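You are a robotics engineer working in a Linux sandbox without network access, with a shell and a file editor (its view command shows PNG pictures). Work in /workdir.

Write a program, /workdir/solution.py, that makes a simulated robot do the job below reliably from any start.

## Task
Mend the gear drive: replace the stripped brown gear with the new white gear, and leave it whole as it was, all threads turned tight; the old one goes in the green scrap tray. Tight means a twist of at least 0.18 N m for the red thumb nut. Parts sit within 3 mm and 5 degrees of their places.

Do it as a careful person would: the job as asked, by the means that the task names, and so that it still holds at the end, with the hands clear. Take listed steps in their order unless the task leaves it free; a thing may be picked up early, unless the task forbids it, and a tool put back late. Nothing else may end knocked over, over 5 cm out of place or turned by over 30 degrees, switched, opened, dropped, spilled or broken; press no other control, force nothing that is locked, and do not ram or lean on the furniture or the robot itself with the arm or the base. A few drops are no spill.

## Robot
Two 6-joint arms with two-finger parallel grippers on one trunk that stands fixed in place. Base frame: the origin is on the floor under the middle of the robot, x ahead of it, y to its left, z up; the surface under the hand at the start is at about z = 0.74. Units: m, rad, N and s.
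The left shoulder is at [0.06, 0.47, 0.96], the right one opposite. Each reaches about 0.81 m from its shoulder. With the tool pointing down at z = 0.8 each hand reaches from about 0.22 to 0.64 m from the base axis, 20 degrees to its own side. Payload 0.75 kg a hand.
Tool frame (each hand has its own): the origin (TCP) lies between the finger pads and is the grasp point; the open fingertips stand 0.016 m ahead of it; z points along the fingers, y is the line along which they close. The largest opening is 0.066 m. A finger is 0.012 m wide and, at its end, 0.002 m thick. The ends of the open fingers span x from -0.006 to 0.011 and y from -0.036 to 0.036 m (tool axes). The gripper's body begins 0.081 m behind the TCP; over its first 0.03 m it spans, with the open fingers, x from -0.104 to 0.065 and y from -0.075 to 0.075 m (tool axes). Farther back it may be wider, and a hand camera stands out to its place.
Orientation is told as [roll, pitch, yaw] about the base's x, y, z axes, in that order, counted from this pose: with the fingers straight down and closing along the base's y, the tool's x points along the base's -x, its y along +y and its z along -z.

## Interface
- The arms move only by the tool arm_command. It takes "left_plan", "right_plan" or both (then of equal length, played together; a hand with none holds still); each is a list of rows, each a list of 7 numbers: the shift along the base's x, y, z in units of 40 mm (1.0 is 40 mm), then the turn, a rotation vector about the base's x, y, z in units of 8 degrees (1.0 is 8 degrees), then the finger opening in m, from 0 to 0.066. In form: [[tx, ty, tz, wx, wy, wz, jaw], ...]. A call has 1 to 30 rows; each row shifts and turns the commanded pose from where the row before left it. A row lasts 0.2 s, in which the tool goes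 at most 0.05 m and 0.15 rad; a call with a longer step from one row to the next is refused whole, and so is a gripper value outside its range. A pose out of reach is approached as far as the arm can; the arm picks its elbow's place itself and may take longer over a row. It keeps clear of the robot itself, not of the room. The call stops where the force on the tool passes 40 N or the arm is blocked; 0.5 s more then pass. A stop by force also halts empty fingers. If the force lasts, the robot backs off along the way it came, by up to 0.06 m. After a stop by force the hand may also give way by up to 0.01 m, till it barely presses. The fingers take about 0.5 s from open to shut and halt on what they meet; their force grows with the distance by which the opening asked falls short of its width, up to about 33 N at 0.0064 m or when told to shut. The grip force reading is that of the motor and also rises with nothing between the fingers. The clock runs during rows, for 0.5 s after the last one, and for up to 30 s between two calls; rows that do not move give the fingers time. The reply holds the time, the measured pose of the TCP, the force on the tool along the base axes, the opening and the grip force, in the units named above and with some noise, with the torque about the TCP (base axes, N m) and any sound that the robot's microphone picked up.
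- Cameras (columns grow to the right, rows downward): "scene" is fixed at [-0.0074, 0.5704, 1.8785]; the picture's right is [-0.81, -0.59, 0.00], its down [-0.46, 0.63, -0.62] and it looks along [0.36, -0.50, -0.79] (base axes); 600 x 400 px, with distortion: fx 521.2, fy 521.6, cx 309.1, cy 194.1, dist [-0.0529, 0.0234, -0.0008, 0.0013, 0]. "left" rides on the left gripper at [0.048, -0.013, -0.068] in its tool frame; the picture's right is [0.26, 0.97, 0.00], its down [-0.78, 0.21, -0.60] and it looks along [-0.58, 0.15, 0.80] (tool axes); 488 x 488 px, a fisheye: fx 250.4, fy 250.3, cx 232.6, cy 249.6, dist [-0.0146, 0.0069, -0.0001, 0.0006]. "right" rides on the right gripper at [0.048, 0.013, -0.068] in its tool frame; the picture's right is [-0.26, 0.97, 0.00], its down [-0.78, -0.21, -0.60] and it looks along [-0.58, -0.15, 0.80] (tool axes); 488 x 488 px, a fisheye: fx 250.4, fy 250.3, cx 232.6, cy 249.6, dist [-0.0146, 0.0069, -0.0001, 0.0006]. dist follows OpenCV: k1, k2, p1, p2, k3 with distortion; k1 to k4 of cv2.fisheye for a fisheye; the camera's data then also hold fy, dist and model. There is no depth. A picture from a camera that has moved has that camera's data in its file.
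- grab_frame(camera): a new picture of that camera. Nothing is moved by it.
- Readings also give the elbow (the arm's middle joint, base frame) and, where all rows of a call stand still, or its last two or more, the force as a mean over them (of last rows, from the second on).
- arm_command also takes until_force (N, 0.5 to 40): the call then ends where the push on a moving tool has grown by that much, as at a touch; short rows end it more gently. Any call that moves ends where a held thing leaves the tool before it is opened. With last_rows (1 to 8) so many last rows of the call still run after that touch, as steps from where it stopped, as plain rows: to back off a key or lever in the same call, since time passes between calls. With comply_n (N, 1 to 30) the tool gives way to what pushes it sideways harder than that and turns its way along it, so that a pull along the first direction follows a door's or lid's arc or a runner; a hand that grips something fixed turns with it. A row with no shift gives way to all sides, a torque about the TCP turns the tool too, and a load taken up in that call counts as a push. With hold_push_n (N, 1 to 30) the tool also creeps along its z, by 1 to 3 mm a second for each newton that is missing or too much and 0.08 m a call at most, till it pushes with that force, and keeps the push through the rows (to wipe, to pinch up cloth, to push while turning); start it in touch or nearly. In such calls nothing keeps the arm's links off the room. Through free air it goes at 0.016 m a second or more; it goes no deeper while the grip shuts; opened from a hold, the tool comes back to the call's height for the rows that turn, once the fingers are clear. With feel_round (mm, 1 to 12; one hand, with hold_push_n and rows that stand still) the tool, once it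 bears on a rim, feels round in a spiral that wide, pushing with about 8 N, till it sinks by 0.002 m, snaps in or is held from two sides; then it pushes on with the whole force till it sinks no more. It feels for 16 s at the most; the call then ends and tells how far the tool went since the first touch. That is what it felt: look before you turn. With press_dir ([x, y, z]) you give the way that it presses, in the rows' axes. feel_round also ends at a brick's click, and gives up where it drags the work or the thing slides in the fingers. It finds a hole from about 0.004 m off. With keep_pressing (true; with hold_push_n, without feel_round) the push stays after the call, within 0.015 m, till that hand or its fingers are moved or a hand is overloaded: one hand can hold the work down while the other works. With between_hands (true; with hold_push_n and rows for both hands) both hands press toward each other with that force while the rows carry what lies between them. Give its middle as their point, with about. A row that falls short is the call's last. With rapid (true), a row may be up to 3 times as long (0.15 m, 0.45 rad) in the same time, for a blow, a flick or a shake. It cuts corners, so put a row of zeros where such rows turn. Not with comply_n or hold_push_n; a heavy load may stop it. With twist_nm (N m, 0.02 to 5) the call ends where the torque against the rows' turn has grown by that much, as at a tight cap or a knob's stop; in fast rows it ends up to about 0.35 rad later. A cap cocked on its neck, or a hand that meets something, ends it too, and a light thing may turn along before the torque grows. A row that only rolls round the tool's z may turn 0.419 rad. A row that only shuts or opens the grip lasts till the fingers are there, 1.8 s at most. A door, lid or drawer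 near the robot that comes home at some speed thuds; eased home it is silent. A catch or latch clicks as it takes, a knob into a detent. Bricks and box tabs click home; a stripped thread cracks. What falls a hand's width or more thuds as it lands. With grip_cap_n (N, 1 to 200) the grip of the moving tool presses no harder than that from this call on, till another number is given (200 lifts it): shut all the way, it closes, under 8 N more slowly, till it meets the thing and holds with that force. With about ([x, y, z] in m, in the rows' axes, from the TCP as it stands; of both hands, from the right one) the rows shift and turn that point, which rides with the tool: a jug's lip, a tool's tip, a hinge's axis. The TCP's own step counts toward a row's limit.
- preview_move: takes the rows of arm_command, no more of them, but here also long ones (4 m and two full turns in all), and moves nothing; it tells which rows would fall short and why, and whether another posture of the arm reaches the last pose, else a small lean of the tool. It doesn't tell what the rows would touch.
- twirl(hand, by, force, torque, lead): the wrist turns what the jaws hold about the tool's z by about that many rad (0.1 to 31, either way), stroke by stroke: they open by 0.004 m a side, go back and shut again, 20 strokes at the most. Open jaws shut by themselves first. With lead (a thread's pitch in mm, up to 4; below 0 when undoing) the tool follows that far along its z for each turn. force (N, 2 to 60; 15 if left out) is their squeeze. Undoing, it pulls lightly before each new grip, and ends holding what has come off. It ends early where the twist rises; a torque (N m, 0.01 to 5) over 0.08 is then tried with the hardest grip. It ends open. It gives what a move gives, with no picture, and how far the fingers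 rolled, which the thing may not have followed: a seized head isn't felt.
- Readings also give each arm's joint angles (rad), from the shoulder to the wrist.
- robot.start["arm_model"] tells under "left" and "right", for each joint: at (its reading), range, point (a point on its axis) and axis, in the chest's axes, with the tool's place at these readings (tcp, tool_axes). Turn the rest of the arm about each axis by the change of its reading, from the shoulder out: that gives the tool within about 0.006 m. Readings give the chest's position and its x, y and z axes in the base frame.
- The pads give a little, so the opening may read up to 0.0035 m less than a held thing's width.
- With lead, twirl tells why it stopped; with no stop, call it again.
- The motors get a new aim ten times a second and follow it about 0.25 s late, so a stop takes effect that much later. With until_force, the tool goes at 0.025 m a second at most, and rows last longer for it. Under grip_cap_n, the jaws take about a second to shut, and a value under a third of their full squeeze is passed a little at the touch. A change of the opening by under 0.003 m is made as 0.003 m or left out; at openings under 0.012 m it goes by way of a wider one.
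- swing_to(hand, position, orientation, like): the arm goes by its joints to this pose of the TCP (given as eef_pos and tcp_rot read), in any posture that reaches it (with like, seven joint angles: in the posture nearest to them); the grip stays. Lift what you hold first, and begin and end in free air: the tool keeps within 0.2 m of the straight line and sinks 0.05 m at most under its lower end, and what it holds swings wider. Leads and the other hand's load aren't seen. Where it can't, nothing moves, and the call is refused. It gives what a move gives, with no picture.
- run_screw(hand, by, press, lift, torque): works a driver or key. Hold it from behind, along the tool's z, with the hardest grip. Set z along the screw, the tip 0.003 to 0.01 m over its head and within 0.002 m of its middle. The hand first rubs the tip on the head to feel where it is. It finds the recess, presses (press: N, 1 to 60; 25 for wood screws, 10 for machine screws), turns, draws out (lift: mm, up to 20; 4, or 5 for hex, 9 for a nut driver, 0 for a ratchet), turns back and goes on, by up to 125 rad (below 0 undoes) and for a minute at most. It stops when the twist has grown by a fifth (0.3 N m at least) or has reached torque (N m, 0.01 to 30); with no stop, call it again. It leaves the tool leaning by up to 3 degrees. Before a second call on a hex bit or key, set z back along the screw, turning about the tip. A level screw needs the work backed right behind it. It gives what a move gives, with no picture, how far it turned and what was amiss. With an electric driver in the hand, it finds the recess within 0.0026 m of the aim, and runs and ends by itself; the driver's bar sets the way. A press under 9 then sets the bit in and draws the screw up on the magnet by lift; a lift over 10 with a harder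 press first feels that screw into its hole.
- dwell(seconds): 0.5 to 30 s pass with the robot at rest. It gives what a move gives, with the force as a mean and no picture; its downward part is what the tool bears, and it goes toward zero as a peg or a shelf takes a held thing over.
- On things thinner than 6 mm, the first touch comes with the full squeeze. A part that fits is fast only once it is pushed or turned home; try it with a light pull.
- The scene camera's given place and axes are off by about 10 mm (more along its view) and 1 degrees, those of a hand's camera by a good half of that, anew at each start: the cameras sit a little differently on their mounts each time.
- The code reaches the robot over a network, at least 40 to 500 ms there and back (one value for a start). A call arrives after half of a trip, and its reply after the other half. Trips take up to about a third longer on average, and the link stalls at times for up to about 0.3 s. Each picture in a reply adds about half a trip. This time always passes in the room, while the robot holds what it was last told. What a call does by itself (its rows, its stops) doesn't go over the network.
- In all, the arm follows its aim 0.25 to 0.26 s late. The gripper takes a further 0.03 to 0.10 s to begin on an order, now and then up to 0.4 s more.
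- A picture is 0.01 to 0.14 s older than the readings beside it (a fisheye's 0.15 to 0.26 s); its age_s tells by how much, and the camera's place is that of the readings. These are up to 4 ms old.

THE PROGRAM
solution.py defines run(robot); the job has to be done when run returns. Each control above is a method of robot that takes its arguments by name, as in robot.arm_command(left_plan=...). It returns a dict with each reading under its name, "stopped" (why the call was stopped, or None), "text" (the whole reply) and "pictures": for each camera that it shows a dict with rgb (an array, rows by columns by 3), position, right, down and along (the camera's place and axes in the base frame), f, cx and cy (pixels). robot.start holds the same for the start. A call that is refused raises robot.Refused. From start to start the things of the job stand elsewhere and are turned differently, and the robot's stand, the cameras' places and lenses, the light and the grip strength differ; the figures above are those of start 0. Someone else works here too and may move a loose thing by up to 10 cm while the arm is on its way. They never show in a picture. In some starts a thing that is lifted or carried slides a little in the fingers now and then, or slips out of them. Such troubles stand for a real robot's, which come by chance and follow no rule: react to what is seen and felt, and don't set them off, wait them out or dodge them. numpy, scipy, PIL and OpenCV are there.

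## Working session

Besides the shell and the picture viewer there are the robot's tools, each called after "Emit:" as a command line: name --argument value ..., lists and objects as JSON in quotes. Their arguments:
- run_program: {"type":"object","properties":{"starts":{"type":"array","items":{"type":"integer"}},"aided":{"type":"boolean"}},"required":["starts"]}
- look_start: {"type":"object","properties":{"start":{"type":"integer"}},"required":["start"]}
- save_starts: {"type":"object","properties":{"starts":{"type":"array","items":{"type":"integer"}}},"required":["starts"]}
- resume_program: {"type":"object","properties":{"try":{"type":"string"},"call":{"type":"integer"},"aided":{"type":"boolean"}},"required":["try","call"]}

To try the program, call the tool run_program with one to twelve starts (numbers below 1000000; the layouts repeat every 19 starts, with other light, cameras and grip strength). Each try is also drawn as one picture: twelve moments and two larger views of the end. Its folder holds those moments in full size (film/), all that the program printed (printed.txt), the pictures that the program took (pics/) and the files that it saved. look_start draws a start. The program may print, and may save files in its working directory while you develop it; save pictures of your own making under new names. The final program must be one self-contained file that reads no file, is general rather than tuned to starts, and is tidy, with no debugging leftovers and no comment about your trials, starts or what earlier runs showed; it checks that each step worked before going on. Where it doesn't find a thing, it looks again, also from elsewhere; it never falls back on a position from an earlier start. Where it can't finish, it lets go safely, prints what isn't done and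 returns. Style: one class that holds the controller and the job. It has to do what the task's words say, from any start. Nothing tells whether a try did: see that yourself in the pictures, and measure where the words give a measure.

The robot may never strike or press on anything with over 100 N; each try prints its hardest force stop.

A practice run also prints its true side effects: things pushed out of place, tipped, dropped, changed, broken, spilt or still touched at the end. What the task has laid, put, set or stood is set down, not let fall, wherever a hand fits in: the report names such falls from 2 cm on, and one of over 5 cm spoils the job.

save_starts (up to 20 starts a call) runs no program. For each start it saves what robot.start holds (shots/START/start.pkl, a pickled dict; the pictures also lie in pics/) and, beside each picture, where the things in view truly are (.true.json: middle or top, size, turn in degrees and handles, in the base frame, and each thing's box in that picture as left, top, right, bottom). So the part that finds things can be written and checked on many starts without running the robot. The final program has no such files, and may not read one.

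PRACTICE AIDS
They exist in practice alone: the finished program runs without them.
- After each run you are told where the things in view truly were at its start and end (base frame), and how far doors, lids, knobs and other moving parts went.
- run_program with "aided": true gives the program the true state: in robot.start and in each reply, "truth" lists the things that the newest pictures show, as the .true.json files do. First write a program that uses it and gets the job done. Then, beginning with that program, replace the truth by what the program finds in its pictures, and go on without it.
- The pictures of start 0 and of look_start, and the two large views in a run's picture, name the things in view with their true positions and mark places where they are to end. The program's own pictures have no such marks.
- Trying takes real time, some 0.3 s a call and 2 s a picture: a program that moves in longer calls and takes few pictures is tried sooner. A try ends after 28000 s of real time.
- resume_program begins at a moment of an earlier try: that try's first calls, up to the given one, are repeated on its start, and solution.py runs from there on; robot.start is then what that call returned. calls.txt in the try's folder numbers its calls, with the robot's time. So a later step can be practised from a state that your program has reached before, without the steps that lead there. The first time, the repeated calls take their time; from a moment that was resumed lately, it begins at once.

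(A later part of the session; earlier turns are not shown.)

Emit:
run_program --starts '[1000,1001,1002,1003,1004,1005,1006,1007,1008,1009,1010,1011]'

```text
start 1000: the program ran to its end; ended at 523 s after 293 calls; force stops 0; side effects: none; picture: runs/023_start1000/film.png
truly, at the start (base frame, m): new white gear middle [0.338, 0.193, 0.756], turned -167.0 degrees; black output gear middle [0.424, 0.041, 0.787], turned -90.0 degrees; blue bridge middle [0.424, 0.06, 0.791], turned -90.0 degrees; red thumb nut middle [0.424, 0.041, 0.821], turned -90.0 degrees; stripped brown gear middle [0.424, 0.079, 0.786], turned -90.0 degrees; scrap tray top [0.576, 0.142, 0.744], turned -94.0 degrees; red magnet coil middle [0.469, -0.095, 0.766], turned 90.0 degrees; dark grey sock middle [0.502, 0.356, 0.744], its own corners (two of the hem, then the upper outer ends) [[0.363, 0.4, 0.745], [0.491, 0.29, 0.745], [0.654, 0.355, 0.746], [0.63, 0.406, 0.747]], the middle of its top edge [0.474, 0.362, 0.741], 100% lying open; base servo middle [0.469, -0.2, 0.763], turned -90.0 degrees; dark grey sock middle [0.502, 0.466, 0.744], its own corners (two of the hem, then the upper outer ends) [[0.363, 0.51, 0.745], [0.491, 0.4, 0.745], [0.654, 0.465, 0.746], [0.63, 0.516, 0.747]], the middle of its top edge [0.474, 0.472, 0.741], 100% lying open; shoulder servo middle [0.569, -0.15, 0.766], turned -90.0 degrees; brass thumb nut middle [0.449, -0.305, 0.748], turned 90.0 degrees; green scrap tray middle [0.576, 0.142, 0.752], turned -94.0 degrees; grey turntable middle [0.569, -0.235, 0.75], turned -90.0 degrees; brass thumb nut middle [0.449, -0.37, 0.748], turned 90.0 degrees; purple screen cloth middle [0.461, 0.676, 0.74], its own corners [[0.338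, 0.802, 0.741], [0.334, 0.563, 0.742], [0.575, 0.556, 0.741], [0.579, 0.795, 0.741]], 100% lying open
truly, at the end (base frame, m): new white gear middle [0.424, 0.079, 0.786], turned -162.0 degrees; black output gear middle [0.424, 0.042, 0.787], turned -30.0 degrees; blue bridge middle [0.424, 0.06, 0.791], turned -90.0 degrees; red thumb nut middle [0.424, 0.041, 0.821], turned -47.0 degrees; stripped brown gear middle [0.566, 0.141, 0.76], turned -76.0 degrees; scrap tray top [0.576, 0.142, 0.744], turned -94.0 degrees; brass thumb nut middle [0.449, -0.37, 0.748], turned 90.0 degrees; yellow link middle [0.449, -0.516, 0.758], turned -90.0 degrees; dark grey sock middle [0.502, 0.356, 0.744], its own corners (two of the hem, then the upper outer ends) [[0.363, 0.4, 0.745], [0.491, 0.29, 0.745], [0.654, 0.355, 0.746], [0.63, 0.406, 0.747]], the middle of its top edge [0.474, 0.362, 0.741], 100% lying open; dark grey sock middle [0.502, 0.466, 0.744], its own corners (two of the hem, then the upper outer ends) [[0.363, 0.51, 0.745], [0.491, 0.4, 0.745], [0.654, 0.465, 0.746], [0.63, 0.516, 0.747]], the middle of its top edge [0.474, 0.472, 0.741], 100% lying open; base servo middle [0.469, -0.2, 0.763], turned -90.0 degrees; grey turntable middle [0.569, -0.235, 0.75], turned -90.0 degrees; purple screen cloth middle [0.461, 0.676, 0.74], its own corners [[0.338, 0.802, 0.741], [0.334, 0.563, 0.742], [0.575, 0.556, 0.741], [0.579, 0.795, 0.741]], 100% lying open; red magnet coil middle [0.469, -0.095, 0.766], turned 90.0 degrees; shoulder servo middle [0.569, -0.15, 0.766], turned -90.0 degrees; green scrap tray middle [0.576, 0.142, 0.752], turned -94.0 degrees
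The drive is mended and the old gear is in the tray. The nut bore about 0.30 N m.

start 1001: the program ran to its end; ended at 614 s after 304 calls; force stops 0; side effects: none; picture: runs/023_start1001/film.png
truly, at the start (base frame, m): new white gear middle [0.326, 0.122, 0.756], turned 101.0 degrees; black output gear middle [0.424, -0.009, 0.787], turned -90.0 degrees; blue bridge middle [0.424, 0.01, 0.791], turned -90.0 degrees; red thumb nut middle [0.424, -0.009, 0.821], turned -90.0 degrees; stripped brown gear middle [0.424, 0.029, 0.786], turned -90.0 degrees; scrap tray top [0.561, 0.121, 0.744], turned -74.0 degrees; red magnet coil middle [0.469, -0.145, 0.766], turned 90.0 degrees; base servo middle [0.469, -0.25, 0.763], turned -90.0 degrees; shoulder servo middle [0.569, -0.2, 0.766], turned -90.0 degrees; brass thumb nut middle [0.449, -0.355, 0.748], turned 90.0 degrees; grey turntable middle [0.569, -0.285, 0.75], turned -90.0 degrees; green scrap tray middle [0.561, 0.121, 0.752], turned -74.0 degrees; dark grey sock middle [0.502, 0.305, 0.744], its own corners (two of the hem, then the upper outer ends) [[0.363, 0.35, 0.745], [0.491, 0.24, 0.745], [0.654, 0.304, 0.746], [0.63, 0.356, 0.747]], the middle of its top edge [0.474, 0.312, 0.741], 100% lying open
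truly, at the end (base frame, m): new white gear middle [0.424, 0.029, 0.786], turned 103.0 degrees; black output gear middle [0.424, -0.009, 0.787], turned -91.0 degrees; blue bridge middle [0.424, 0.01, 0.791], turned -90.0 degrees; red thumb nut middle [0.424, -0.009, 0.821], turned -137.0 degrees; stripped brown gear middle [0.559, 0.127, 0.76], turned -75.0 degrees; scrap tray top [0.561, 0.121, 0.744], turned -74.0 degrees; brass thumb nut middle [0.449, -0.42, 0.748], turned 90.0 degrees; brass thumb nut middle [0.449, -0.355, 0.748], turned 90.0 degrees; dark grey sock middle [0.502, 0.415, 0.744], its own corners (two of the hem, then the upper outer ends) [[0.363, 0.46, 0.745], [0.491, 0.35, 0.745], [0.654, 0.414, 0.746], [0.63, 0.466, 0.747]], the middle of its top edge [0.474, 0.422, 0.741], 100% lying open; base servo middle [0.469, -0.25, 0.763], turned -90.0 degrees; yellow link middle [0.449, -0.566, 0.758], turned -90.0 degrees; dark grey sock middle [0.502, 0.305, 0.744], its own corners (two of the hem, then the upper outer ends) [[0.363, 0.35, 0.745], [0.491, 0.24, 0.745], [0.654, 0.304, 0.746], [0.63, 0.356, 0.747]], the middle of its top edge [0.474, 0.312, 0.741], 100% lying open; red magnet coil middle [0.469, -0.145, 0.766], turned 90.0 degrees; grey turntable middle [0.569, -0.285, 0.75], turned -90.0 degrees; shoulder servo middle [0.569, -0.2, 0.766], turned -90.0 degrees; green scrap tray middle [0.561, 0.121, 0.752], turned -74.0 degrees
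The drive is mended and the old gear is in the tray. The nut bore about 0.29 N m.

start 1002: the program ran to its end; ended at 543 s after 316 calls; force stops 0; side effects: none; picture: runs/023_start1002/film.png
truly, at the start (base frame, m): new white gear middle [0.374, 0.044, 0.756], turned 47.0 degrees; black output gear middle [0.424, -0.109, 0.787], turned -90.0 degrees; blue bridge middle [0.424, -0.09, 0.791], turned -90.0 degrees; red thumb nut middle [0.424, -0.109, 0.821], turned -90.0 degrees; stripped brown gear middle [0.424, -0.071, 0.786], turned -90.0 degrees; scrap tray top [0.559, 0.029, 0.744], turned -70.0 degrees; red magnet coil middle [0.469, -0.245, 0.766], turned 90.0 degrees; base servo middle [0.469, -0.35, 0.763], turned -90.0 degrees; dark grey sock middle [0.502, 0.205, 0.744], its own corners (two of the hem, then the upper outer ends) [[0.363, 0.25, 0.745], [0.491, 0.14, 0.745], [0.654, 0.204, 0.746], [0.63, 0.256, 0.747]], the middle of its top edge [0.474, 0.212, 0.741], 100% lying open; shoulder servo middle [0.569, -0.3, 0.766], turned -90.0 degrees; green scrap tray middle [0.559, 0.029, 0.752], turned -70.0 degrees; brass thumb nut middle [0.449, -0.455, 0.748], turned 90.0 degrees; grey turntable middle [0.569, -0.385, 0.75], turned -90.0 degrees; dark grey sock middle [0.502, 0.315, 0.744], its own corners (two of the hem, then the upper outer ends) [[0.363, 0.36, 0.745], [0.491, 0.25, 0.745], [0.654, 0.314, 0.746], [0.63, 0.366, 0.747]], the middle of its top edge [0.474, 0.322, 0.741], 100% lying open; brass thumb nut middle [0.449, -0.52, 0.748], turned 90.0 degrees
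truly, at the end (base frame, m): new white gear middle [0.424, -0.072, 0.786], turned 62.0 degrees; black output gear middle [0.424, -0.109, 0.787], turned -90.0 degrees; blue bridge middle [0.424, -0.09, 0.791], turned -90.0 degrees; red thumb nut middle [0.424, -0.109, 0.821], turned -122.0 degrees; stripped brown gear middle [0.552, 0.031, 0.76], turned -74.0 degrees; scrap tray top [0.559, 0.029, 0.744], turned -70.0 degrees; base servo middle [0.469, -0.35, 0.763], turned -90.0 degrees; brass thumb nut middle [0.449, -0.455, 0.748], turned 90.0 degrees; red magnet coil middle [0.469, -0.245, 0.766], turned 90.0 degrees; purple screen cloth middle [0.461, 0.526, 0.74], its own corners [[0.338, 0.652, 0.741], [0.334, 0.413, 0.742], [0.575, 0.406, 0.741], [0.58, 0.644, 0.741]], 100% lying open; dark grey sock middle [0.502, 0.315, 0.744], its own corners (two of the hem, then the upper outer ends) [[0.363, 0.36, 0.745], [0.491, 0.25, 0.745], [0.654, 0.314, 0.746], [0.63, 0.366, 0.747]], the middle of its top edge [0.474, 0.322, 0.741], 100% lying open; grey turntable middle [0.569, -0.385, 0.75], turned -90.0 degrees; shoulder servo middle [0.569, -0.3, 0.766], turned -90.0 degrees; dark grey sock middle [0.502, 0.205, 0.744], its own corners (two of the hem, then the upper outer ends) [[0.363, 0.25, 0.745], [0.491, 0.14, 0.745], [0.654, 0.204, 0.746], [0.63, 0.256, 0.747]], the middle of its top edge [0.474, 0.212, 0.741], 100% lying open; yellow link middle [0.449, -0.666, 0.758], turned -90.0 degrees
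Mishap: the blue bridge is not where it was expected.
The drive is mended and the old gear is in the tray. The nut bore about 0.30 N m.

start 1003: the program ran to its end; ended at 616 s after 299 calls; force stops 0; side effects: none; picture: runs/023_start1003/film.png
truly, at the start (base frame, m): new white gear middle [0.296, 0.024, 0.756], turned -65.0 degrees; black output gear middle [0.424, -0.059, 0.787], turned -90.0 degrees; blue bridge middle [0.424, -0.04, 0.791], turned -90.0 degrees; red thumb nut middle [0.424, -0.059, 0.821], turned -90.0 degrees; stripped brown gear middle [0.424, -0.021, 0.786], turned -90.0 degrees; scrap tray top [0.604, 0.042, 0.744], turned -118.0 degrees; dark grey sock middle [0.502, 0.255, 0.744], its own corners (two of the hem, then the upper outer ends) [[0.363, 0.3, 0.745], [0.491, 0.19, 0.745], [0.654, 0.254, 0.746], [0.63, 0.306, 0.747]], the middle of its top edge [0.474, 0.262, 0.741], 100% lying open; red magnet coil middle [0.469, -0.195, 0.766], turned 90.0 degrees; green scrap tray middle [0.604, 0.042, 0.752], turned -118.0 degrees; base servo middle [0.469, -0.3, 0.763], turned -90.0 degrees; dark grey sock middle [0.502, 0.365, 0.744], its own corners (two of the hem, then the upper outer ends) [[0.363, 0.41, 0.745], [0.491, 0.3, 0.745], [0.654, 0.364, 0.746], [0.63, 0.416, 0.747]], the middle of its top edge [0.474, 0.372, 0.741], 100% lying open; shoulder servo middle [0.569, -0.25, 0.766], turned -90.0 degrees; brass thumb nut middle [0.449, -0.405, 0.748], turned 90.0 degrees; grey turntable middle [0.569, -0.335, 0.75], turned -90.0 degrees
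truly, at the end (base frame, m): new white gear middle [0.424, -0.021, 0.786], turned -71.0 degrees; black output gear middle [0.424, -0.059, 0.787], turned -90.0 degrees; blue bridge middle [0.424, -0.04, 0.791], turned -90.0 degrees; red thumb nut middle [0.424, -0.059, 0.821], turned -150.0 degrees; stripped brown gear middle [0.6, 0.044, 0.76], turned -91.0 degrees; scrap tray top [0.604, 0.042, 0.744], turned -118.0 degrees; brass thumb nut middle [0.449, -0.405, 0.748], turned 90.0 degrees; brass thumb nut middle [0.449, -0.47, 0.748], turned 90.0 degrees; base servo middle [0.469, -0.3, 0.763], turned -90.0 degrees; dark grey sock middle [0.502, 0.365, 0.744], its own corners (two of the hem, then the upper outer ends) [[0.363, 0.41, 0.745], [0.491, 0.3, 0.745], [0.654, 0.364, 0.746], [0.63, 0.416, 0.747]], the middle of its top edge [0.474, 0.372, 0.741], 100% lying open; red magnet coil middle [0.469, -0.195, 0.766], turned 90.0 degrees; purple screen cloth middle [0.461, 0.576, 0.74], its own corners [[0.338, 0.702, 0.741], [0.334, 0.463, 0.742], [0.575, 0.456, 0.741], [0.58, 0.694, 0.741]], 100% lying open; yellow link middle [0.449, -0.616, 0.758], turned -90.0 degrees; dark grey sock middle [0.502, 0.255, 0.744], its own corners (two of the hem, then the upper outer ends) [[0.363, 0.3, 0.745], [0.491, 0.19, 0.745], [0.654, 0.254, 0.746], [0.63, 0.306, 0.747]], the middle of its top edge [0.474, 0.262, 0.741], 100% lying open; grey turntable middle [0.569, -0.335, 0.75], turned -90.0 degrees; shoulder servo middle [0.569, -0.25, 0.766], turned -90.0 degrees
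The drive is mended and the old gear is in the tray. The nut bore about 0.31 N m.

start 1004: the program ran to its end; ended at 672 s after 310 calls; force stops 0; side effects: none; picture: runs/023_start1004/film.png
truly, at the start (base frame, m): new white gear middle [0.336, 0.077, 0.756], turned -71.0 degrees; black output gear middle [0.424, -0.009, 0.787], turned -90.0 degrees; blue bridge middle [0.424, 0.01, 0.791], turned -90.0 degrees; red thumb nut middle [0.424, -0.009, 0.821], turned -90.0 degrees; stripped brown gear middle [0.424, 0.029, 0.786], turned -90.0 degrees; scrap tray top [0.519, 0.137, 0.744], turned -82.0 degrees; red magnet coil middle [0.469, -0.145, 0.766], turned 90.0 degrees; green scrap tray middle [0.519, 0.137, 0.752], turned -82.0 degrees; base servo middle [0.469, -0.25, 0.763], turned -90.0 degrees; dark grey sock middle [0.502, 0.305, 0.744], its own corners (two of the hem, then the upper outer ends) [[0.363, 0.35, 0.745], [0.491, 0.24, 0.745], [0.654, 0.304, 0.746], [0.63, 0.356, 0.747]], the middle of its top edge [0.474, 0.312, 0.741], 100% lying open; shoulder servo middle [0.569, -0.2, 0.766], turned -90.0 degrees; brass thumb nut middle [0.449, -0.355, 0.748], turned 90.0 degrees; dark grey sock middle [0.502, 0.415, 0.744], its own corners (two of the hem, then the upper outer ends) [[0.363, 0.46, 0.745], [0.491, 0.35, 0.745], [0.654, 0.414, 0.746], [0.63, 0.466, 0.747]], the middle of its top edge [0.474, 0.422, 0.741], 100% lying open; grey turntable middle [0.569, -0.285, 0.75], turned -90.0 degrees; brass thumb nut middle [0.449, -0.42, 0.748], turned 90.0 degrees; gear drive leaflet middle [0.723, -0.007, 0.873], turned -86.0 degrees
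truly, at the end (base frame, m): new white gear middle [0.424, 0.029, 0.786], turned -56.0 degrees; black output gear middle [0.424, -0.009, 0.787], turned -90.0 degrees; blue bridge middle [0.424, 0.01, 0.791], turned -90.0 degrees; red thumb nut middle [0.424, -0.009, 0.821], turned -125.0 degrees; stripped brown gear middle [0.522, 0.137, 0.76], turned -80.0 degrees; scrap tray top [0.519, 0.137, 0.744], turned -82.0 degrees; brass thumb nut middle [0.449, -0.42, 0.748], turned 90.0 degrees; brass thumb nut middle [0.449, -0.355, 0.748], turned 90.0 degrees; dark grey sock middle [0.502, 0.415, 0.744], its own corners (two of the hem, then the upper outer ends) [[0.363, 0.46, 0.745], [0.491, 0.35, 0.745], [0.654, 0.414, 0.746], [0.63, 0.466, 0.747]], the middle of its top edge [0.474, 0.422, 0.741], 100% lying open; base servo middle [0.469, -0.25, 0.763], turned -90.0 degrees; yellow link middle [0.449, -0.566, 0.758], turned -90.0 degrees; dark grey sock middle [0.502, 0.305, 0.744], its own corners (two of the hem, then the upper outer ends) [[0.363, 0.35, 0.745], [0.491, 0.24, 0.745], [0.654, 0.304, 0.746], [0.63, 0.356, 0.747]], the middle of its top edge [0.474, 0.312, 0.741], 100% lying open; purple screen cloth middle [0.461, 0.626, 0.74], its own corners [[0.338, 0.752, 0.741], [0.334, 0.513, 0.742], [0.575, 0.506, 0.741], [0.58, 0.744, 0.741]], 100% lying open; red magnet coil middle [0.469, -0.145, 0.766], turned 90.0 degrees; grey turntable middle [0.569, -0.285, 0.75], turned -90.0 degrees; shoulder servo middle [0.569, -0.2, 0.766], turned -90.0 degrees
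The drive is mended and the old gear is in the tray. The nut bore about 0.26 N m.

start 1005: the program ran to its end; ended at 525 s after 295 calls; force stops 0; side effects: none; picture: runs/023_start1005/film.png
truly, at the start (base frame, m): new white gear middle [0.365, 0.104, 0.756], turned -153.0 degrees; black output gear middle [0.424, -0.059, 0.787], turned -90.0 degrees; blue bridge middle [0.424, -0.04, 0.791], turned -90.0 degrees; red thumb nut middle [0.424, -0.059, 0.821], turned -90.0 degrees; stripped brown gear middle [0.424, -0.021, 0.786], turned -90.0 degrees; scrap tray top [0.605, 0.029, 0.744], turned -71.0 degrees; dark grey sock middle [0.502, 0.255, 0.744], its own corners (two of the hem, then the upper outer ends) [[0.363, 0.3, 0.745], [0.491, 0.19, 0.745], [0.654, 0.254, 0.746], [0.63, 0.306, 0.747]], the middle of its top edge [0.474, 0.262, 0.741], 100% lying open; red magnet coil middle [0.469, -0.195, 0.766], turned 90.0 degrees; base servo middle [0.469, -0.3, 0.763], turned -90.0 degrees; green scrap tray middle [0.605, 0.029, 0.752], turned -71.0 degrees; dark grey sock middle [0.502, 0.365, 0.744], its own corners (two of the hem, then the upper outer ends) [[0.363, 0.41, 0.745], [0.491, 0.3, 0.745], [0.654, 0.364, 0.746], [0.63, 0.416, 0.747]], the middle of its top edge [0.474, 0.372, 0.741], 100% lying open; shoulder servo middle [0.569, -0.25, 0.766], turned -90.0 degrees
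truly, at the end (base frame, m): new white gear middle [0.424, -0.021, 0.786], turned -168.0 degrees; black output gear middle [0.424, -0.058, 0.787], turned -90.0 degrees; blue bridge middle [0.424, -0.04, 0.791], turned -90.0 degrees; red thumb nut middle [0.424, -0.059, 0.821], turned -138.0 degrees; stripped brown gear middle [0.59, 0.035, 0.76], turned -104.0 degrees; scrap tray top [0.605, 0.029, 0.744], turned -71.0 degrees; brass thumb nut middle [0.449, -0.405, 0.748], turned 90.0 degrees; brass thumb nut middle [0.449, -0.47, 0.748], turned 90.0 degrees; base servo middle [0.469, -0.3, 0.763], turned -90.0 degrees; dark grey sock middle [0.502, 0.365, 0.744], its own corners (two of the hem, then the upper outer ends) [[0.363, 0.41, 0.745], [0.491, 0.3, 0.745], [0.654, 0.364, 0.746], [0.63, 0.416, 0.747]], the middle of its top edge [0.474, 0.372, 0.741], 100% lying open; red magnet coil middle [0.469, -0.195, 0.766], turned 90.0 degrees; purple screen cloth middle [0.461, 0.576, 0.74], its own corners [[0.338, 0.702, 0.741], [0.334, 0.463, 0.742], [0.575, 0.456, 0.741], [0.58, 0.694, 0.741]], 100% lying open; yellow link middle [0.449, -0.616, 0.758], turned -90.0 degrees; dark grey sock middle [0.502, 0.255, 0.744], its own corners (two of the hem, then the upper outer ends) [[0.363, 0.3, 0.745], [0.491, 0.19, 0.745], [0.654, 0.254, 0.746], [0.63, 0.306, 0.747]], the middle of its top edge [0.474, 0.262, 0.741], 100% lying open; grey turntable middle [0.569, -0.335, 0.75], turned -90.0 degrees; shoulder servo middle [0.569, -0.25, 0.766], turned -90.0 degrees
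The drive is mended and the old gear is in the tray. The nut bore about 0.29 N m.

start 1006: the program ran to its end; ended at 513 s after 300 calls; force stops 0; side effects: none; picture: runs/023_start1006/film.png
truly, at the start (base frame, m): new white gear middle [0.299, 0.132, 0.756], turned 145.0 degrees; black output gear middle [0.424, 0.041, 0.787], turned -90.0 degrees; blue bridge middle [0.424, 0.06, 0.791], turned -90.0 degrees; red thumb nut middle [0.424, 0.041, 0.821], turned -90.0 degrees; stripped brown gear middle [0.424, 0.079, 0.786], turned -90.0 degrees; scrap tray top [0.601, 0.133, 0.744], turned -97.0 degrees; red magnet coil middle [0.469, -0.095, 0.766], turned 90.0 degrees; base servo middle [0.469, -0.2, 0.763], turned -90.0 degrees; shoulder servo middle [0.569, -0.15, 0.766], turned -90.0 degrees; dark grey sock middle [0.502, 0.356, 0.744], its own corners (two of the hem, then the upper outer ends) [[0.363, 0.4, 0.745], [0.491, 0.29, 0.745], [0.654, 0.355, 0.746], [0.63, 0.406, 0.747]], the middle of its top edge [0.474, 0.362, 0.741], 100% lying open; brass thumb nut middle [0.449, -0.305, 0.748], turned 90.0 degrees; dark grey sock middle [0.502, 0.466, 0.744], its own corners (two of the hem, then the upper outer ends) [[0.363, 0.51, 0.745], [0.491, 0.4, 0.745], [0.654, 0.465, 0.746], [0.63, 0.516, 0.747]], the middle of its top edge [0.474, 0.472, 0.741], 100% lying open; grey turntable middle [0.569, -0.235, 0.75], turned -90.0 degrees; brass thumb nut middle [0.449, -0.37, 0.748], turned 90.0 degrees; green scrap tray middle [0.601, 0.133, 0.752], turned -97.0 degrees
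truly, at the end (base frame, m): new white gear middle [0.424, 0.079, 0.786], turned 154.0 degrees; black output gear middle [0.424, 0.042, 0.787], turned 60.0 degrees; blue bridge middle [0.424, 0.06, 0.791], turned -90.0 degrees; red thumb nut middle [0.424, 0.041, 0.821], turned 144.0 degrees; stripped brown gear middle [0.601, 0.134, 0.76], turned -75.0 degrees; scrap tray top [0.601, 0.133, 0.744], turned -97.0 degrees; brass thumb nut middle [0.449, -0.37, 0.748], turned 90.0 degrees; brass thumb nut middle [0.449, -0.305, 0.748], turned 90.0 degrees; yellow link middle [0.449, -0.516, 0.758], turned -90.0 degrees; dark grey sock middle [0.502, 0.356, 0.744], its own corners (two of the hem, then the upper outer ends) [[0.363, 0.4, 0.745], [0.491, 0.29, 0.745], [0.654, 0.355, 0.746], [0.63, 0.406, 0.747]], the middle of its top edge [0.474, 0.362, 0.741], 100% lying open; dark grey sock middle [0.502, 0.466, 0.744], its own corners (two of the hem, then the upper outer ends) [[0.363, 0.51, 0.745], [0.491, 0.4, 0.745], [0.654, 0.465, 0.746], [0.63, 0.516, 0.747]], the middle of its top edge [0.474, 0.472, 0.741], 100% lying open; grey turntable middle [0.569, -0.235, 0.75], turned -90.0 degrees; steel magnet core middle [0.469, -0.745, 0.787], turned 90.0 degrees; shoulder servo middle [0.569, -0.15, 0.766], turned -90.0 degrees; drilled wood block middle [0.469, -0.745, 0.765], turned -90.0 degrees
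The drive is mended and the old gear is in the tray. The nut bore about 0.27 N m.

start 1007: the program ran to its end; ended at 564 s after 310 calls; force stops 0; side effects: none; picture: runs/023_start1007/film.png
truly, at the start (base frame, m): new white gear middle [0.363, 0.094, 0.756], turned 178.0 degrees; black output gear middle [0.424, -0.059, 0.787], turned -90.0 degrees; blue bridge middle [0.424, -0.04, 0.791], turned -90.0 degrees; red thumb nut middle [0.424, -0.059, 0.821], turned -90.0 degrees; stripped brown gear middle [0.424, -0.021, 0.786], turned -90.0 degrees; scrap tray top [0.526, 0.101, 0.744], turned 134.0 degrees; red magnet coil middle [0.469, -0.195, 0.766], turned 90.0 degrees; base servo middle [0.469, -0.3, 0.763], turned -90.0 degrees; shoulder servo middle [0.569, -0.25, 0.766], turned -90.0 degrees; brass thumb nut middle [0.449, -0.405, 0.748], turned 90.0 degrees; grey turntable middle [0.569, -0.335, 0.75], turned -90.0 degrees; brass thumb nut middle [0.449, -0.47, 0.748], turned 90.0 degrees; green scrap tray middle [0.526, 0.101, 0.752], turned 134.0 degrees; dark grey sock middle [0.502, 0.255, 0.744], its own corners (two of the hem, then the upper outer ends) [[0.363, 0.3, 0.745], [0.491, 0.19, 0.745], [0.654, 0.254, 0.746], [0.63, 0.306, 0.747]], the middle of its top edge [0.474, 0.262, 0.741], 100% lying open
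truly, at the end (base frame, m): new white gear middle [0.424, -0.021, 0.786], turned 170.0 degrees; black output gear middle [0.424, -0.059, 0.787], turned -90.0 degrees; blue bridge middle [0.424, -0.04, 0.791], turned -90.0 degrees; red thumb nut middle [0.424, -0.059, 0.821], turned -152.0 degrees; stripped brown gear middle [0.529, 0.101, 0.76], turned -61.0 degrees; scrap tray top [0.526, 0.101, 0.744], turned 134.0 degrees; brass thumb nut middle [0.449, -0.405, 0.748], turned 90.0 degrees; brass thumb nut middle [0.449, -0.47, 0.748], turned 90.0 degrees; base servo middle [0.469, -0.3, 0.763], turned -90.0 degrees; dark grey sock middle [0.502, 0.365, 0.744], its own corners (two of the hem, then the upper outer ends) [[0.363, 0.41, 0.745], [0.491, 0.3, 0.745], [0.654, 0.364, 0.746], [0.63, 0.416, 0.747]], the middle of its top edge [0.474, 0.372, 0.741], 100% lying open; red magnet coil middle [0.469, -0.195, 0.766], turned 90.0 degrees; dark grey sock middle [0.502, 0.255, 0.744], its own corners (two of the hem, then the upper outer ends) [[0.363, 0.3, 0.745], [0.491, 0.19, 0.745], [0.654, 0.254, 0.746], [0.63, 0.306, 0.747]], the middle of its top edge [0.474, 0.262, 0.741], 100% lying open; yellow link middle [0.449, -0.616, 0.758], turned -90.0 degrees; grey turntable middle [0.569, -0.335, 0.75], turned -90.0 degrees; shoulder servo middle [0.569, -0.25, 0.766], turned -90.0 degrees; green scrap tray middle [0.526, 0.101, 0.752], turned 134.0 degrees
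Mishap: the white gear did not go all the way down.
The drive is mended and the old gear is in the tray. The nut bore about 0.31 N m.

start 1008: the program ran to its end; ended at 574 s after 291 calls; force stops 0; side effects: none; picture: runs/023_start1008/film.png
truly, at the start (base frame, m): new white gear middle [0.347, 0.169, 0.756], turned -142.0 degrees; black output gear middle [0.424, -0.009, 0.787], turned -90.0 degrees; blue bridge middle [0.424, 0.01, 0.791], turned -90.0 degrees; red thumb nut middle [0.424, -0.009, 0.821], turned -90.0 degrees; stripped brown gear middle [0.424, 0.029, 0.786], turned -90.0 degrees; scrap tray top [0.556, 0.12, 0.744], turned -115.0 degrees; red magnet coil middle [0.469, -0.145, 0.766], turned 90.0 degrees; base servo middle [0.469, -0.25, 0.763], turned -90.0 degrees; shoulder servo middle [0.569, -0.2, 0.766], turned -90.0 degrees; brass thumb nut middle [0.449, -0.355, 0.748], turned 90.0 degrees; grey turntable middle [0.569, -0.285, 0.75], turned -90.0 degrees; green scrap tray middle [0.556, 0.12, 0.752], turned -115.0 degrees; dark grey sock middle [0.502, 0.305, 0.744], its own corners (two of the hem, then the upper outer ends) [[0.363, 0.35, 0.745], [0.491, 0.24, 0.745], [0.654, 0.304, 0.746], [0.63, 0.356, 0.747]], the middle of its top edge [0.474, 0.312, 0.741], 100% lying open; brass thumb nut middle [0.449, -0.42, 0.748], turned 90.0 degrees; gear drive leaflet middle [0.738, 0.0, 0.873], turned -90.0 degrees
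truly, at the end (base frame, m): new white gear middle [0.424, 0.029, 0.786], turned -143.0 degrees; black output gear middle [0.424, -0.009, 0.787], turned -90.0 degrees; blue bridge middle [0.424, 0.01, 0.791], turned -90.0 degrees; red thumb nut middle [0.424, -0.009, 0.821], turned -114.0 degrees; stripped brown gear middle [0.556, 0.119, 0.76], turned -75.0 degrees; scrap tray top [0.556, 0.12, 0.744], turned -115.0 degrees; brass thumb nut middle [0.449, -0.42, 0.748], turned 90.0 degrees; brass thumb nut middle [0.449, -0.355, 0.748], turned 90.0 degrees; base servo middle [0.469, -0.25, 0.763], turned -90.0 degrees; dark grey sock middle [0.502, 0.415, 0.744], its own corners (two of the hem, then the upper outer ends) [[0.363, 0.46, 0.745], [0.491, 0.35, 0.745], [0.654, 0.414, 0.746], [0.63, 0.466, 0.747]], the middle of its top edge [0.474, 0.422, 0.741], 100% lying open; yellow link middle [0.449, -0.566, 0.758], turned -90.0 degrees; dark grey sock middle [0.502, 0.305, 0.744], its own corners (two of the hem, then the upper outer ends) [[0.363, 0.35, 0.745], [0.491, 0.24, 0.745], [0.654, 0.304, 0.746], [0.63, 0.356, 0.747]], the middle of its top edge [0.474, 0.312, 0.741], 100% lying open; red magnet coil middle [0.469, -0.145, 0.766], turned 90.0 degrees; grey turntable middle [0.569, -0.285, 0.75], turned -90.0 degrees; shoulder servo middle [0.569, -0.2, 0.766], turned -90.0 degrees; green scrap tray middle [0.556, 0.12, 0.752], turned -115.0 degrees
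The drive is mended and the old gear is in the tray. The nut bore about 0.30 N m.

start 1009: the program ran to its end; ended at 558 s after 293 calls; force stops 0; side effects: none; picture: runs/023_start1009/film.png
truly, at the start (base frame, m): new white gear middle [0.309, 0.074, 0.756], turned 18.0 degrees; black output gear middle [0.424, -0.059, 0.787], turned -90.0 degrees; blue bridge middle [0.424, -0.04, 0.791], turned -90.0 degrees; red thumb nut middle [0.424, -0.059, 0.821], turned -90.0 degrees; stripped brown gear middle [0.424, -0.021, 0.786], turned -90.0 degrees; scrap tray top [0.606, 0.029, 0.744], turned -77.0 degrees; red magnet coil middle [0.469, -0.195, 0.766], turned 90.0 degrees; base servo middle [0.469, -0.3, 0.763], turned -90.0 degrees; shoulder servo middle [0.569, -0.25, 0.766], turned -90.0 degrees; dark grey sock middle [0.502, 0.255, 0.744], its own corners (two of the hem, then the upper outer ends) [[0.363, 0.3, 0.745], [0.491, 0.19, 0.745], [0.654, 0.254, 0.746], [0.63, 0.306, 0.747]], the middle of its top edge [0.474, 0.262, 0.741], 100% lying open; brass thumb nut middle [0.449, -0.405, 0.748], turned 90.0 degrees; green scrap tray middle [0.606, 0.029, 0.752], turned -77.0 degrees; grey turntable middle [0.569, -0.335, 0.75], turned -90.0 degrees; dark grey sock middle [0.502, 0.365, 0.744], its own corners (two of the hem, then the upper outer ends) [[0.363, 0.41, 0.745], [0.491, 0.3, 0.745], [0.654, 0.364, 0.746], [0.63, 0.416, 0.747]], the middle of its top edge [0.474, 0.372, 0.741], 100% lying open; brass thumb nut middle [0.449, -0.47, 0.748], turned 90.0 degrees
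truly, at the end (base frame, m): new white gear middle [0.424, -0.022, 0.786], turned 32.0 degrees; black output gear middle [0.424, -0.058, 0.787], turned -90.0 degrees; blue bridge middle [0.424, -0.04, 0.791], turned -90.0 degrees; red thumb nut middle [0.424, -0.059, 0.821], turned -152.0 degrees; stripped brown gear middle [0.595, 0.034, 0.76], turned -107.0 degrees; scrap tray top [0.606, 0.029, 0.744], turned -77.0 degrees; brass thumb nut middle [0.449, -0.405, 0.748], turned 90.0 degrees; brass thumb nut middle [0.449, -0.47, 0.748], turned 90.0 degrees; base servo middle [0.469, -0.3, 0.763], turned -90.0 degrees; dark grey sock middle [0.502, 0.365, 0.744], its own corners (two of the hem, then the upper outer ends) [[0.363, 0.41, 0.745], [0.491, 0.3, 0.745], [0.654, 0.364, 0.746], [0.63, 0.416, 0.747]], the middle of its top edge [0.474, 0.372, 0.741], 100% lying open; purple screen cloth middle [0.461, 0.576, 0.74], its own corners [[0.338, 0.702, 0.741], [0.334, 0.463, 0.742], [0.575, 0.456, 0.741], [0.58, 0.694, 0.741]], 100% lying open; dark grey sock middle [0.502, 0.255, 0.744], its own corners (two of the hem, then the upper outer ends) [[0.363, 0.3, 0.745], [0.491, 0.19, 0.745], [0.654, 0.254, 0.746], [0.63, 0.306, 0.747]], the middle of its top edge [0.474, 0.262, 0.741], 100% lying open; red magnet coil middle [0.469, -0.195, 0.766], turned 90.0 degrees; yellow link middle [0.449, -0.616, 0.758], turned -90.0 degrees; grey turntable middle [0.569, -0.335, 0.75], turned -90.0 degrees; shoulder servo middle [0.569, -0.25, 0.766], turned -90.0 degrees
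The drive is mended and the old gear is in the tray. The nut bore about 0.30 N m.

start 1010: the program ran to its end; ended at 598 s after 292 calls; force stops 0; side effects: none; picture: runs/023_start1010/film.png
truly, at the start (base frame, m): new white gear middle [0.308, 0.012, 0.756], turned -119.0 degrees; black output gear middle [0.424, -0.059, 0.787], turned -90.0 degrees; blue bridge middle [0.424, -0.04, 0.791], turned -90.0 degrees; red thumb nut middle [0.424, -0.059, 0.821], turned -90.0 degrees; stripped brown gear middle [0.424, -0.021, 0.786], turned -90.0 degrees; scrap tray top [0.423, 0.106, 0.744], turned 82.0 degrees; green scrap tray middle [0.423, 0.106, 0.752], turned 82.0 degrees; dark grey sock middle [0.502, 0.256, 0.744], its own corners (two of the hem, then the upper outer ends) [[0.363, 0.3, 0.745], [0.491, 0.19, 0.745], [0.654, 0.255, 0.746], [0.63, 0.306, 0.747]], the middle of its top edge [0.474, 0.262, 0.741], 100% lying open; dark grey sock middle [0.502, 0.366, 0.744], its own corners (two of the hem, then the upper outer ends) [[0.363, 0.41, 0.745], [0.491, 0.3, 0.745], [0.654, 0.365, 0.746], [0.63, 0.416, 0.747]], the middle of its top edge [0.474, 0.372, 0.741], 100% lying open; red magnet coil middle [0.469, -0.195, 0.766], turned 90.0 degrees; base servo middle [0.469, -0.3, 0.763], turned -90.0 degrees; shoulder servo middle [0.569, -0.25, 0.766], turned -90.0 degrees; brass thumb nut middle [0.449, -0.405, 0.748], turned 90.0 degrees; purple screen cloth middle [0.461, 0.576, 0.74], its own corners [[0.338, 0.702, 0.741], [0.334, 0.463, 0.742], [0.575, 0.456, 0.741], [0.579, 0.695, 0.741]], 100% lying open
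truly, at the end (base frame, m): new white gear middle [0.424, -0.021, 0.786], turned -116.0 degrees; black output gear middle [0.424, -0.058, 0.787], turned -90.0 degrees; blue bridge middle [0.424, -0.04, 0.791], turned -90.0 degrees; red thumb nut middle [0.424, -0.059, 0.821], turned -138.0 degrees; stripped brown gear middle [0.425, 0.105, 0.76], turned -75.0 degrees; scrap tray top [0.423, 0.106, 0.744], turned 82.0 degrees; brass thumb nut middle [0.449, -0.405, 0.748], turned 90.0 degrees; brass thumb nut middle [0.449, -0.47, 0.748], turned 90.0 degrees; base servo middle [0.469, -0.3, 0.763], turned -90.0 degrees; dark grey sock middle [0.502, 0.366, 0.744], its own corners (two of the hem, then the upper outer ends) [[0.363, 0.41, 0.745], [0.491, 0.3, 0.745], [0.654, 0.365, 0.746], [0.63, 0.416, 0.747]], the middle of its top edge [0.474, 0.372, 0.741], 100% lying open; red magnet coil middle [0.469, -0.195, 0.766], turned 90.0 degrees; purple screen cloth middle [0.461, 0.576, 0.74], its own corners [[0.338, 0.702, 0.741], [0.334, 0.463, 0.742], [0.575, 0.456, 0.741], [0.579, 0.695, 0.741]], 100% lying open; dark grey sock middle [0.502, 0.256, 0.744], its own corners (two of the hem, then the upper outer ends) [[0.363, 0.3, 0.745], [0.491, 0.19, 0.745], [0.654, 0.255, 0.746], [0.63, 0.306, 0.747]], the middle of its top edge [0.474, 0.262, 0.741], 100% lying open; yellow link middle [0.449, -0.616, 0.758], turned -90.0 degrees; grey turntable middle [0.569, -0.335, 0.75], turned -90.0 degrees; shoulder servo middle [0.569, -0.25, 0.766], turned -90.0 degrees
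The drive is mended and the old gear is in the tray. The nut bore about 0.40 N m.

start 1011: the program ran to its end; ended at 539 s after 296 calls; force stops 0; side effects: none; picture: runs/023_start1011/film.png
truly, at the start (base frame, m): new white gear middle [0.293, -0.083, 0.756], turned -46.0 degrees; black output gear middle [0.424, -0.109, 0.787], turned -90.0 degrees; blue bridge middle [0.424, -0.09, 0.791], turned -90.0 degrees; red thumb nut middle [0.424, -0.109, 0.821], turned -90.0 degrees; stripped brown gear middle [0.424, -0.071, 0.786], turned -90.0 degrees; scrap tray top [0.603, -0.028, 0.744], turned -112.0 degrees; dark grey sock middle [0.502, 0.205, 0.744], its own corners (two of the hem, then the upper outer ends) [[0.363, 0.25, 0.745], [0.491, 0.14, 0.745], [0.654, 0.204, 0.746], [0.63, 0.256, 0.747]], the middle of its top edge [0.474, 0.212, 0.741], 100% lying open; dark grey sock middle [0.502, 0.315, 0.744], its own corners (two of the hem, then the upper outer ends) [[0.363, 0.36, 0.745], [0.491, 0.25, 0.745], [0.654, 0.314, 0.746], [0.63, 0.366, 0.747]], the middle of its top edge [0.474, 0.322, 0.741], 100% lying open; red magnet coil middle [0.469, -0.245, 0.766], turned 90.0 degrees; green scrap tray middle [0.603, -0.028, 0.752], turned -112.0 degrees; base servo middle [0.469, -0.35, 0.763], turned -90.0 degrees; shoulder servo middle [0.569, -0.3, 0.766], turned -90.0 degrees
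truly, at the end (base frame, m): new white gear middle [0.424, -0.072, 0.786], turned -46.0 degrees; black output gear middle [0.424, -0.109, 0.787], turned -90.0 degrees; blue bridge middle [0.424, -0.09, 0.791], turned -90.0 degrees; red thumb nut middle [0.424, -0.109, 0.821], turned -139.0 degrees; stripped brown gear middle [0.59, -0.026, 0.76], turned -1.0 degrees; scrap tray top [0.603, -0.028, 0.744], turned -112.0 degrees; base servo middle [0.469, -0.35, 0.763], turned -90.0 degrees; brass thumb nut middle [0.449, -0.455, 0.748], turned 90.0 degrees; brass thumb nut middle [0.449, -0.52, 0.748], turned 90.0 degrees; red magnet coil middle [0.469, -0.245, 0.766], turned 90.0 degrees; dark grey sock middle [0.502, 0.315, 0.744], its own corners (two of the hem, then the upper outer ends) [[0.363, 0.36, 0.745], [0.491, 0.25, 0.745], [0.654, 0.314, 0.746], [0.63, 0.366, 0.747]], the middle of its top edge [0.474, 0.322, 0.741], 100% lying open; grey turntable middle [0.569, -0.385, 0.75], turned -90.0 degrees; shoulder servo middle [0.569, -0.3, 0.766], turned -90.0 degrees; dark grey sock middle [0.502, 0.205, 0.744], its own corners (two of the hem, then the upper outer ends) [[0.363, 0.25, 0.745], [0.491, 0.14, 0.745], [0.654, 0.204, 0.746], [0.63, 0.256, 0.747]], the middle of its top edge [0.474, 0.212, 0.741], 100% lying open; yellow link middle [0.449, -0.666, 0.758], turned -90.0 degrees
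The drive is mended and the old gear is in the tray. The nut bore about 0.30 N m.
```

View /workdir/runs/023_start1004/film.png

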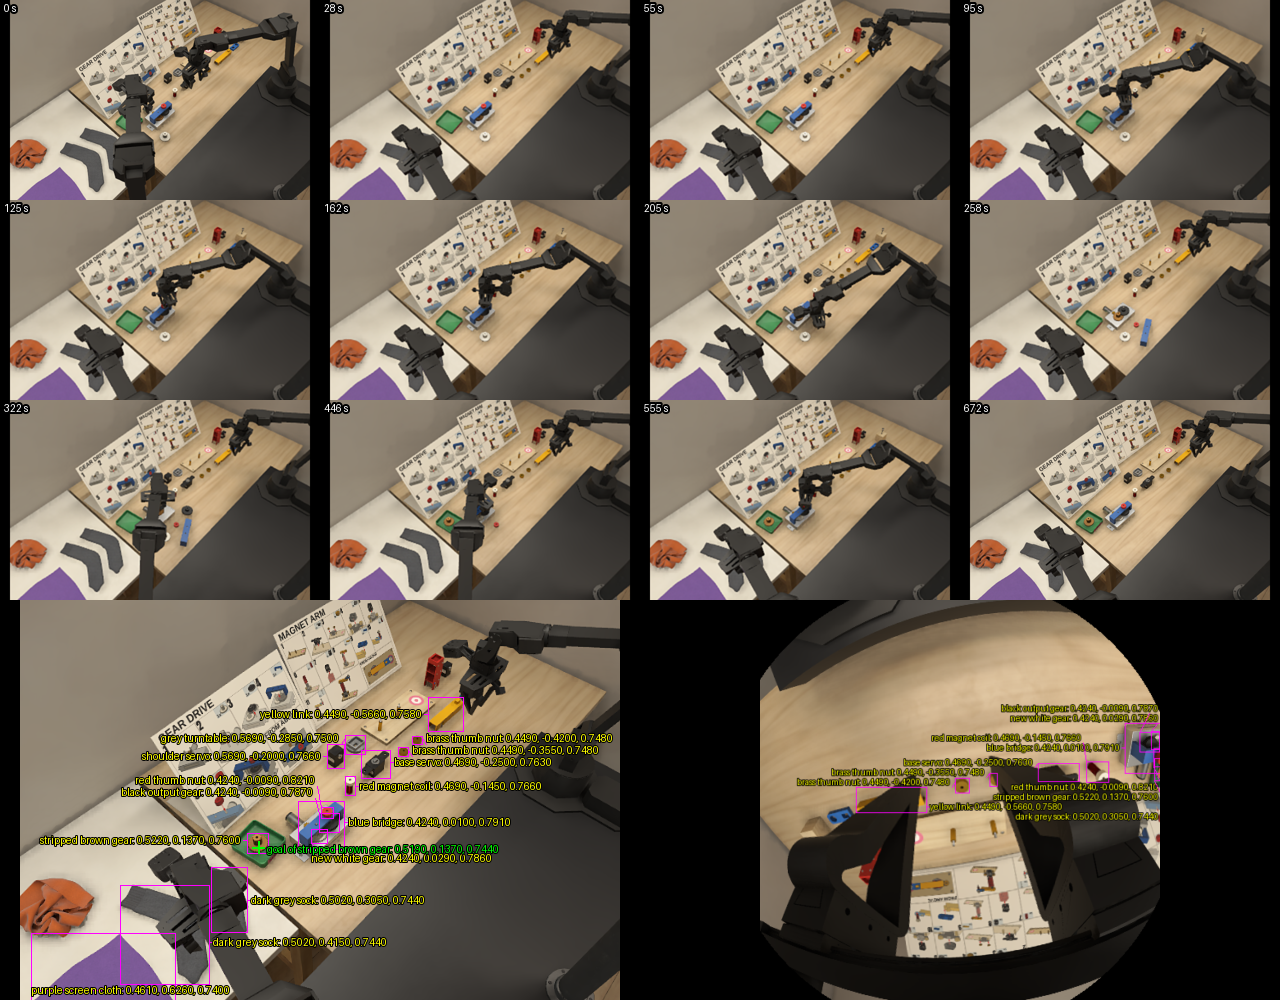

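```bash
cd /workdir && cat nut.py && python nut.py 022 | cut -c1-200; cat runs/023_start1004/printed.txt | tail -3
```

```text
import re,glob,sys
for f in sorted(glob.glob(f'runs/{sys.argv[1]}*/log.txt')):
    t=open(f).read(); i=t.find('MARK screw')
    if i<0: continue
    t=t[i:]
    rows=[(l.split()[0],float(re.search(r'Mz (\S+)',l).group(1)),*map(float,re.search(r'T \[\S+, \S+, (\S+)\] (\S+)',l).groups())) for l in t.split('\n') if ' Mz ' in l and re.search(r' T \[',l)]
    if not rows: continue
    y0=rows[0][3]; k=max(i for i,r in enumerate(rows) if r[0]=='rolled')
    w=lambda y:(y0-y+90)%360-90
    print(f[5:-8],'y0',y0,rows[0][2],'drags',[r[1] for r in rows if r[0]=='rolled'][:-1],'| end',[(r[0][0],r[1],w(r[3])) for r in rows[k:]])
022_start46 y0 -58.0 0.827 drags [0.16, 0.11, 0.09, 0.14, 0.13, 0.16] | end [('r', -0.47, 30.0), ('o', -0.1, 30.0), ('s', 0.06, 30.0), ('p', 0.34, 30.0), ('p', 0.27, 31.0), ('p', 0.37, 33.0), ('p', 0.
022_start48 y0 52.0 0.827 drags [0.11, 0.12, 0.17, 0.16, 0.16, 0.18] | end [('r', -0.35, 19.0), ('o', -0.1, 19.0), ('s', 0.11, 19.0), ('p', 0.34, 21.0), ('p', 0.35, 23.0), ('p', 0.4, 26.0), ('p', 0.38
022_start50 y0 -15.0 0.827 drags [0.12, 0.18, 0.1, 0.14, 0.15, 0.12] | end [('r', -0.47, 45.0), ('o', -0.11, 45.0), ('s', 0.07, 45.0), ('p', 0.35, 46.0), ('p', 0.4, 48.0), ('p', 0.36, 49.0), ('p', 0.4
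022_start51 y0 -106.0 0.827 drags [0.14, 0.17, 0.14, 0.12, 0.16, 0.13] | end [('r', -0.29, 16.0), ('o', -0.09, 16.0), ('s', 0.03, 16.0), ('p', 0.28, 19.0), ('p', 0.29, 22.0), ('p', 0.34, 24.0), ('p', 
022_start52 y0 -90.0 0.827 drags [0.13, 0.13, 0.09, 0.16, 0.14, 0.14] | end [('r', -0.38, 20.0), ('o', -0.15, 20.0), ('s', 0.06, 20.0), ('p', 0.28, 22.0), ('p', 0.37, 25.0), ('p', 0.39, 27.0), ('p', 0
022_start54 y0 -93.0 0.827 drags [0.15, 0.11, 0.1, 0.13, 0.09, 0.13] | end [('r', -0.24, 28.0), ('o', -0.09, 28.0), ('s', -0.05, 28.0), ('p', 0.22, 30.0), ('p', 0.26, 33.0), ('p', 0.25, 36.0), ('p', 0
022_start56 y0 -90.0 0.827 drags [0.11, 0.1, 0.12, 0.13, 0.11, 0.14] | end [('r', -0.34, 22.0), ('o', -0.11, 21.0), ('s', 0.08, 21.0), ('p', 0.36, 24.0), ('p', 0.41, 28.0), ('o', 0.1, 28.0)]
022_start58 y0 -108.0 0.827 drags [0.12, 0.1, 0.12, 0.08, 0.12, 0.1] | end [('r', -0.26, 16.0), ('o', -0.08, 16.0), ('s', 0.05, 16.0), ('p', 0.16, 18.0), ('p', 0.18, 19.0), ('p', 0.11, 19.0), ('p', 0.
022_start61 y0 -90.0 0.827 drags [0.12, 0.09, 0.12, 0.13, 0.13, 0.14] | end [('r', -0.3, 20.0), ('o', -0.08, 20.0), ('s', 0.04, 20.0), ('p', 0.3, 23.0), ('p', 0.32, 25.0), ('p', 0.36, 28.0), ('p', 0.3
The drive is mended and the old gear is in the tray. The nut bore about 0.26 N m.
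```

```bash
cd /workdir && python nut.py 022 | sed -E "s/y0.*drags/drags/; s/\('[a-z]', //g; s/\.0\)/°/g; s/, / /g" | cut -c1-260; grep -il "crack" runs/02[23]_*/calls.txt runs/022_*/log.txt | head; tail -12 runs/023_start1004/calls.txt | cut -c1-220
```

```text
022_start46 drags [0.16 0.11 0.09 0.14 0.13 0.16] | end [-0.47 30° -0.1 30° 0.06 30° 0.34 30° 0.27 31° 0.37 33° 0.37 33° 0.34 34° 0.37 34° 0.22 34° 0.12 34° 0.31 34° 0.3 34° 0.39 35° 0.37 35° 0.06 35°]
022_start48 drags [0.11 0.12 0.17 0.16 0.16 0.18] | end [-0.35 19° -0.1 19° 0.11 19° 0.34 21° 0.35 23° 0.4 26° 0.38 28° 0.44 31° 0.39 33° 0.45 34° 0.16 34°]
022_start50 drags [0.12 0.18 0.1 0.14 0.15 0.12] | end [-0.47 45° -0.11 45° 0.07 45° 0.35 46° 0.4 48° 0.36 49° 0.42 49° 0.13 49°]
022_start51 drags [0.14 0.17 0.14 0.12 0.16 0.13] | end [-0.29 16° -0.09 16° 0.03 16° 0.28 19° 0.29 22° 0.34 24° 0.37 27° 0.4 30° 0.4 32° 0.47 35° 0.13 35°]
022_start52 drags [0.13 0.13 0.09 0.16 0.14 0.14] | end [-0.38 20° -0.15 20° 0.06 20° 0.28 22° 0.37 25° 0.39 27° 0.37 30° 0.47 33° 0.1 33°]
022_start54 drags [0.15 0.11 0.1 0.13 0.09 0.13] | end [-0.24 28° -0.09 28° -0.05 28° 0.22 30° 0.26 33° 0.25 36° 0.24 39° 0.32 42° 0.34 44° 0.39 46° 0.41 50° 0.1 50°]
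022_start56 drags [0.11 0.1 0.12 0.13 0.11 0.14] | end [-0.34 22° -0.11 21° 0.08 21° 0.36 24° 0.41 28° 0.1 28°]
022_start58 drags [0.12 0.1 0.12 0.08 0.12 0.1] | end [-0.26 16° -0.08 16° 0.05 16° 0.16 18° 0.18 19° 0.11 19° 0.15 19° 0.28 21° 0.3 24° 0.33 27° 0.37 29° 0.37 31° 0.43 33° 0.06 33°]
022_start61 drags [0.12 0.09 0.12 0.13 0.13 0.14] | end [-0.3 20° -0.08 20° 0.04 20° 0.3 23° 0.32 25° 0.36 28° 0.33 30° 0.42 33° 0.1 33°]
299 650.4 s grab_frame
300 652.7 s arm_command
301 653.2 s grab_frame
302 656.4 s arm_command
303 656.8 s grab_frame
304 659.2 s arm_command
305 659.6 s grab_frame
306 662.1 s arm_command
307 662.5 s grab_frame
308 665.7 s arm_command
309 666.1 s grab_frame
310 671.5 s arm_command
```

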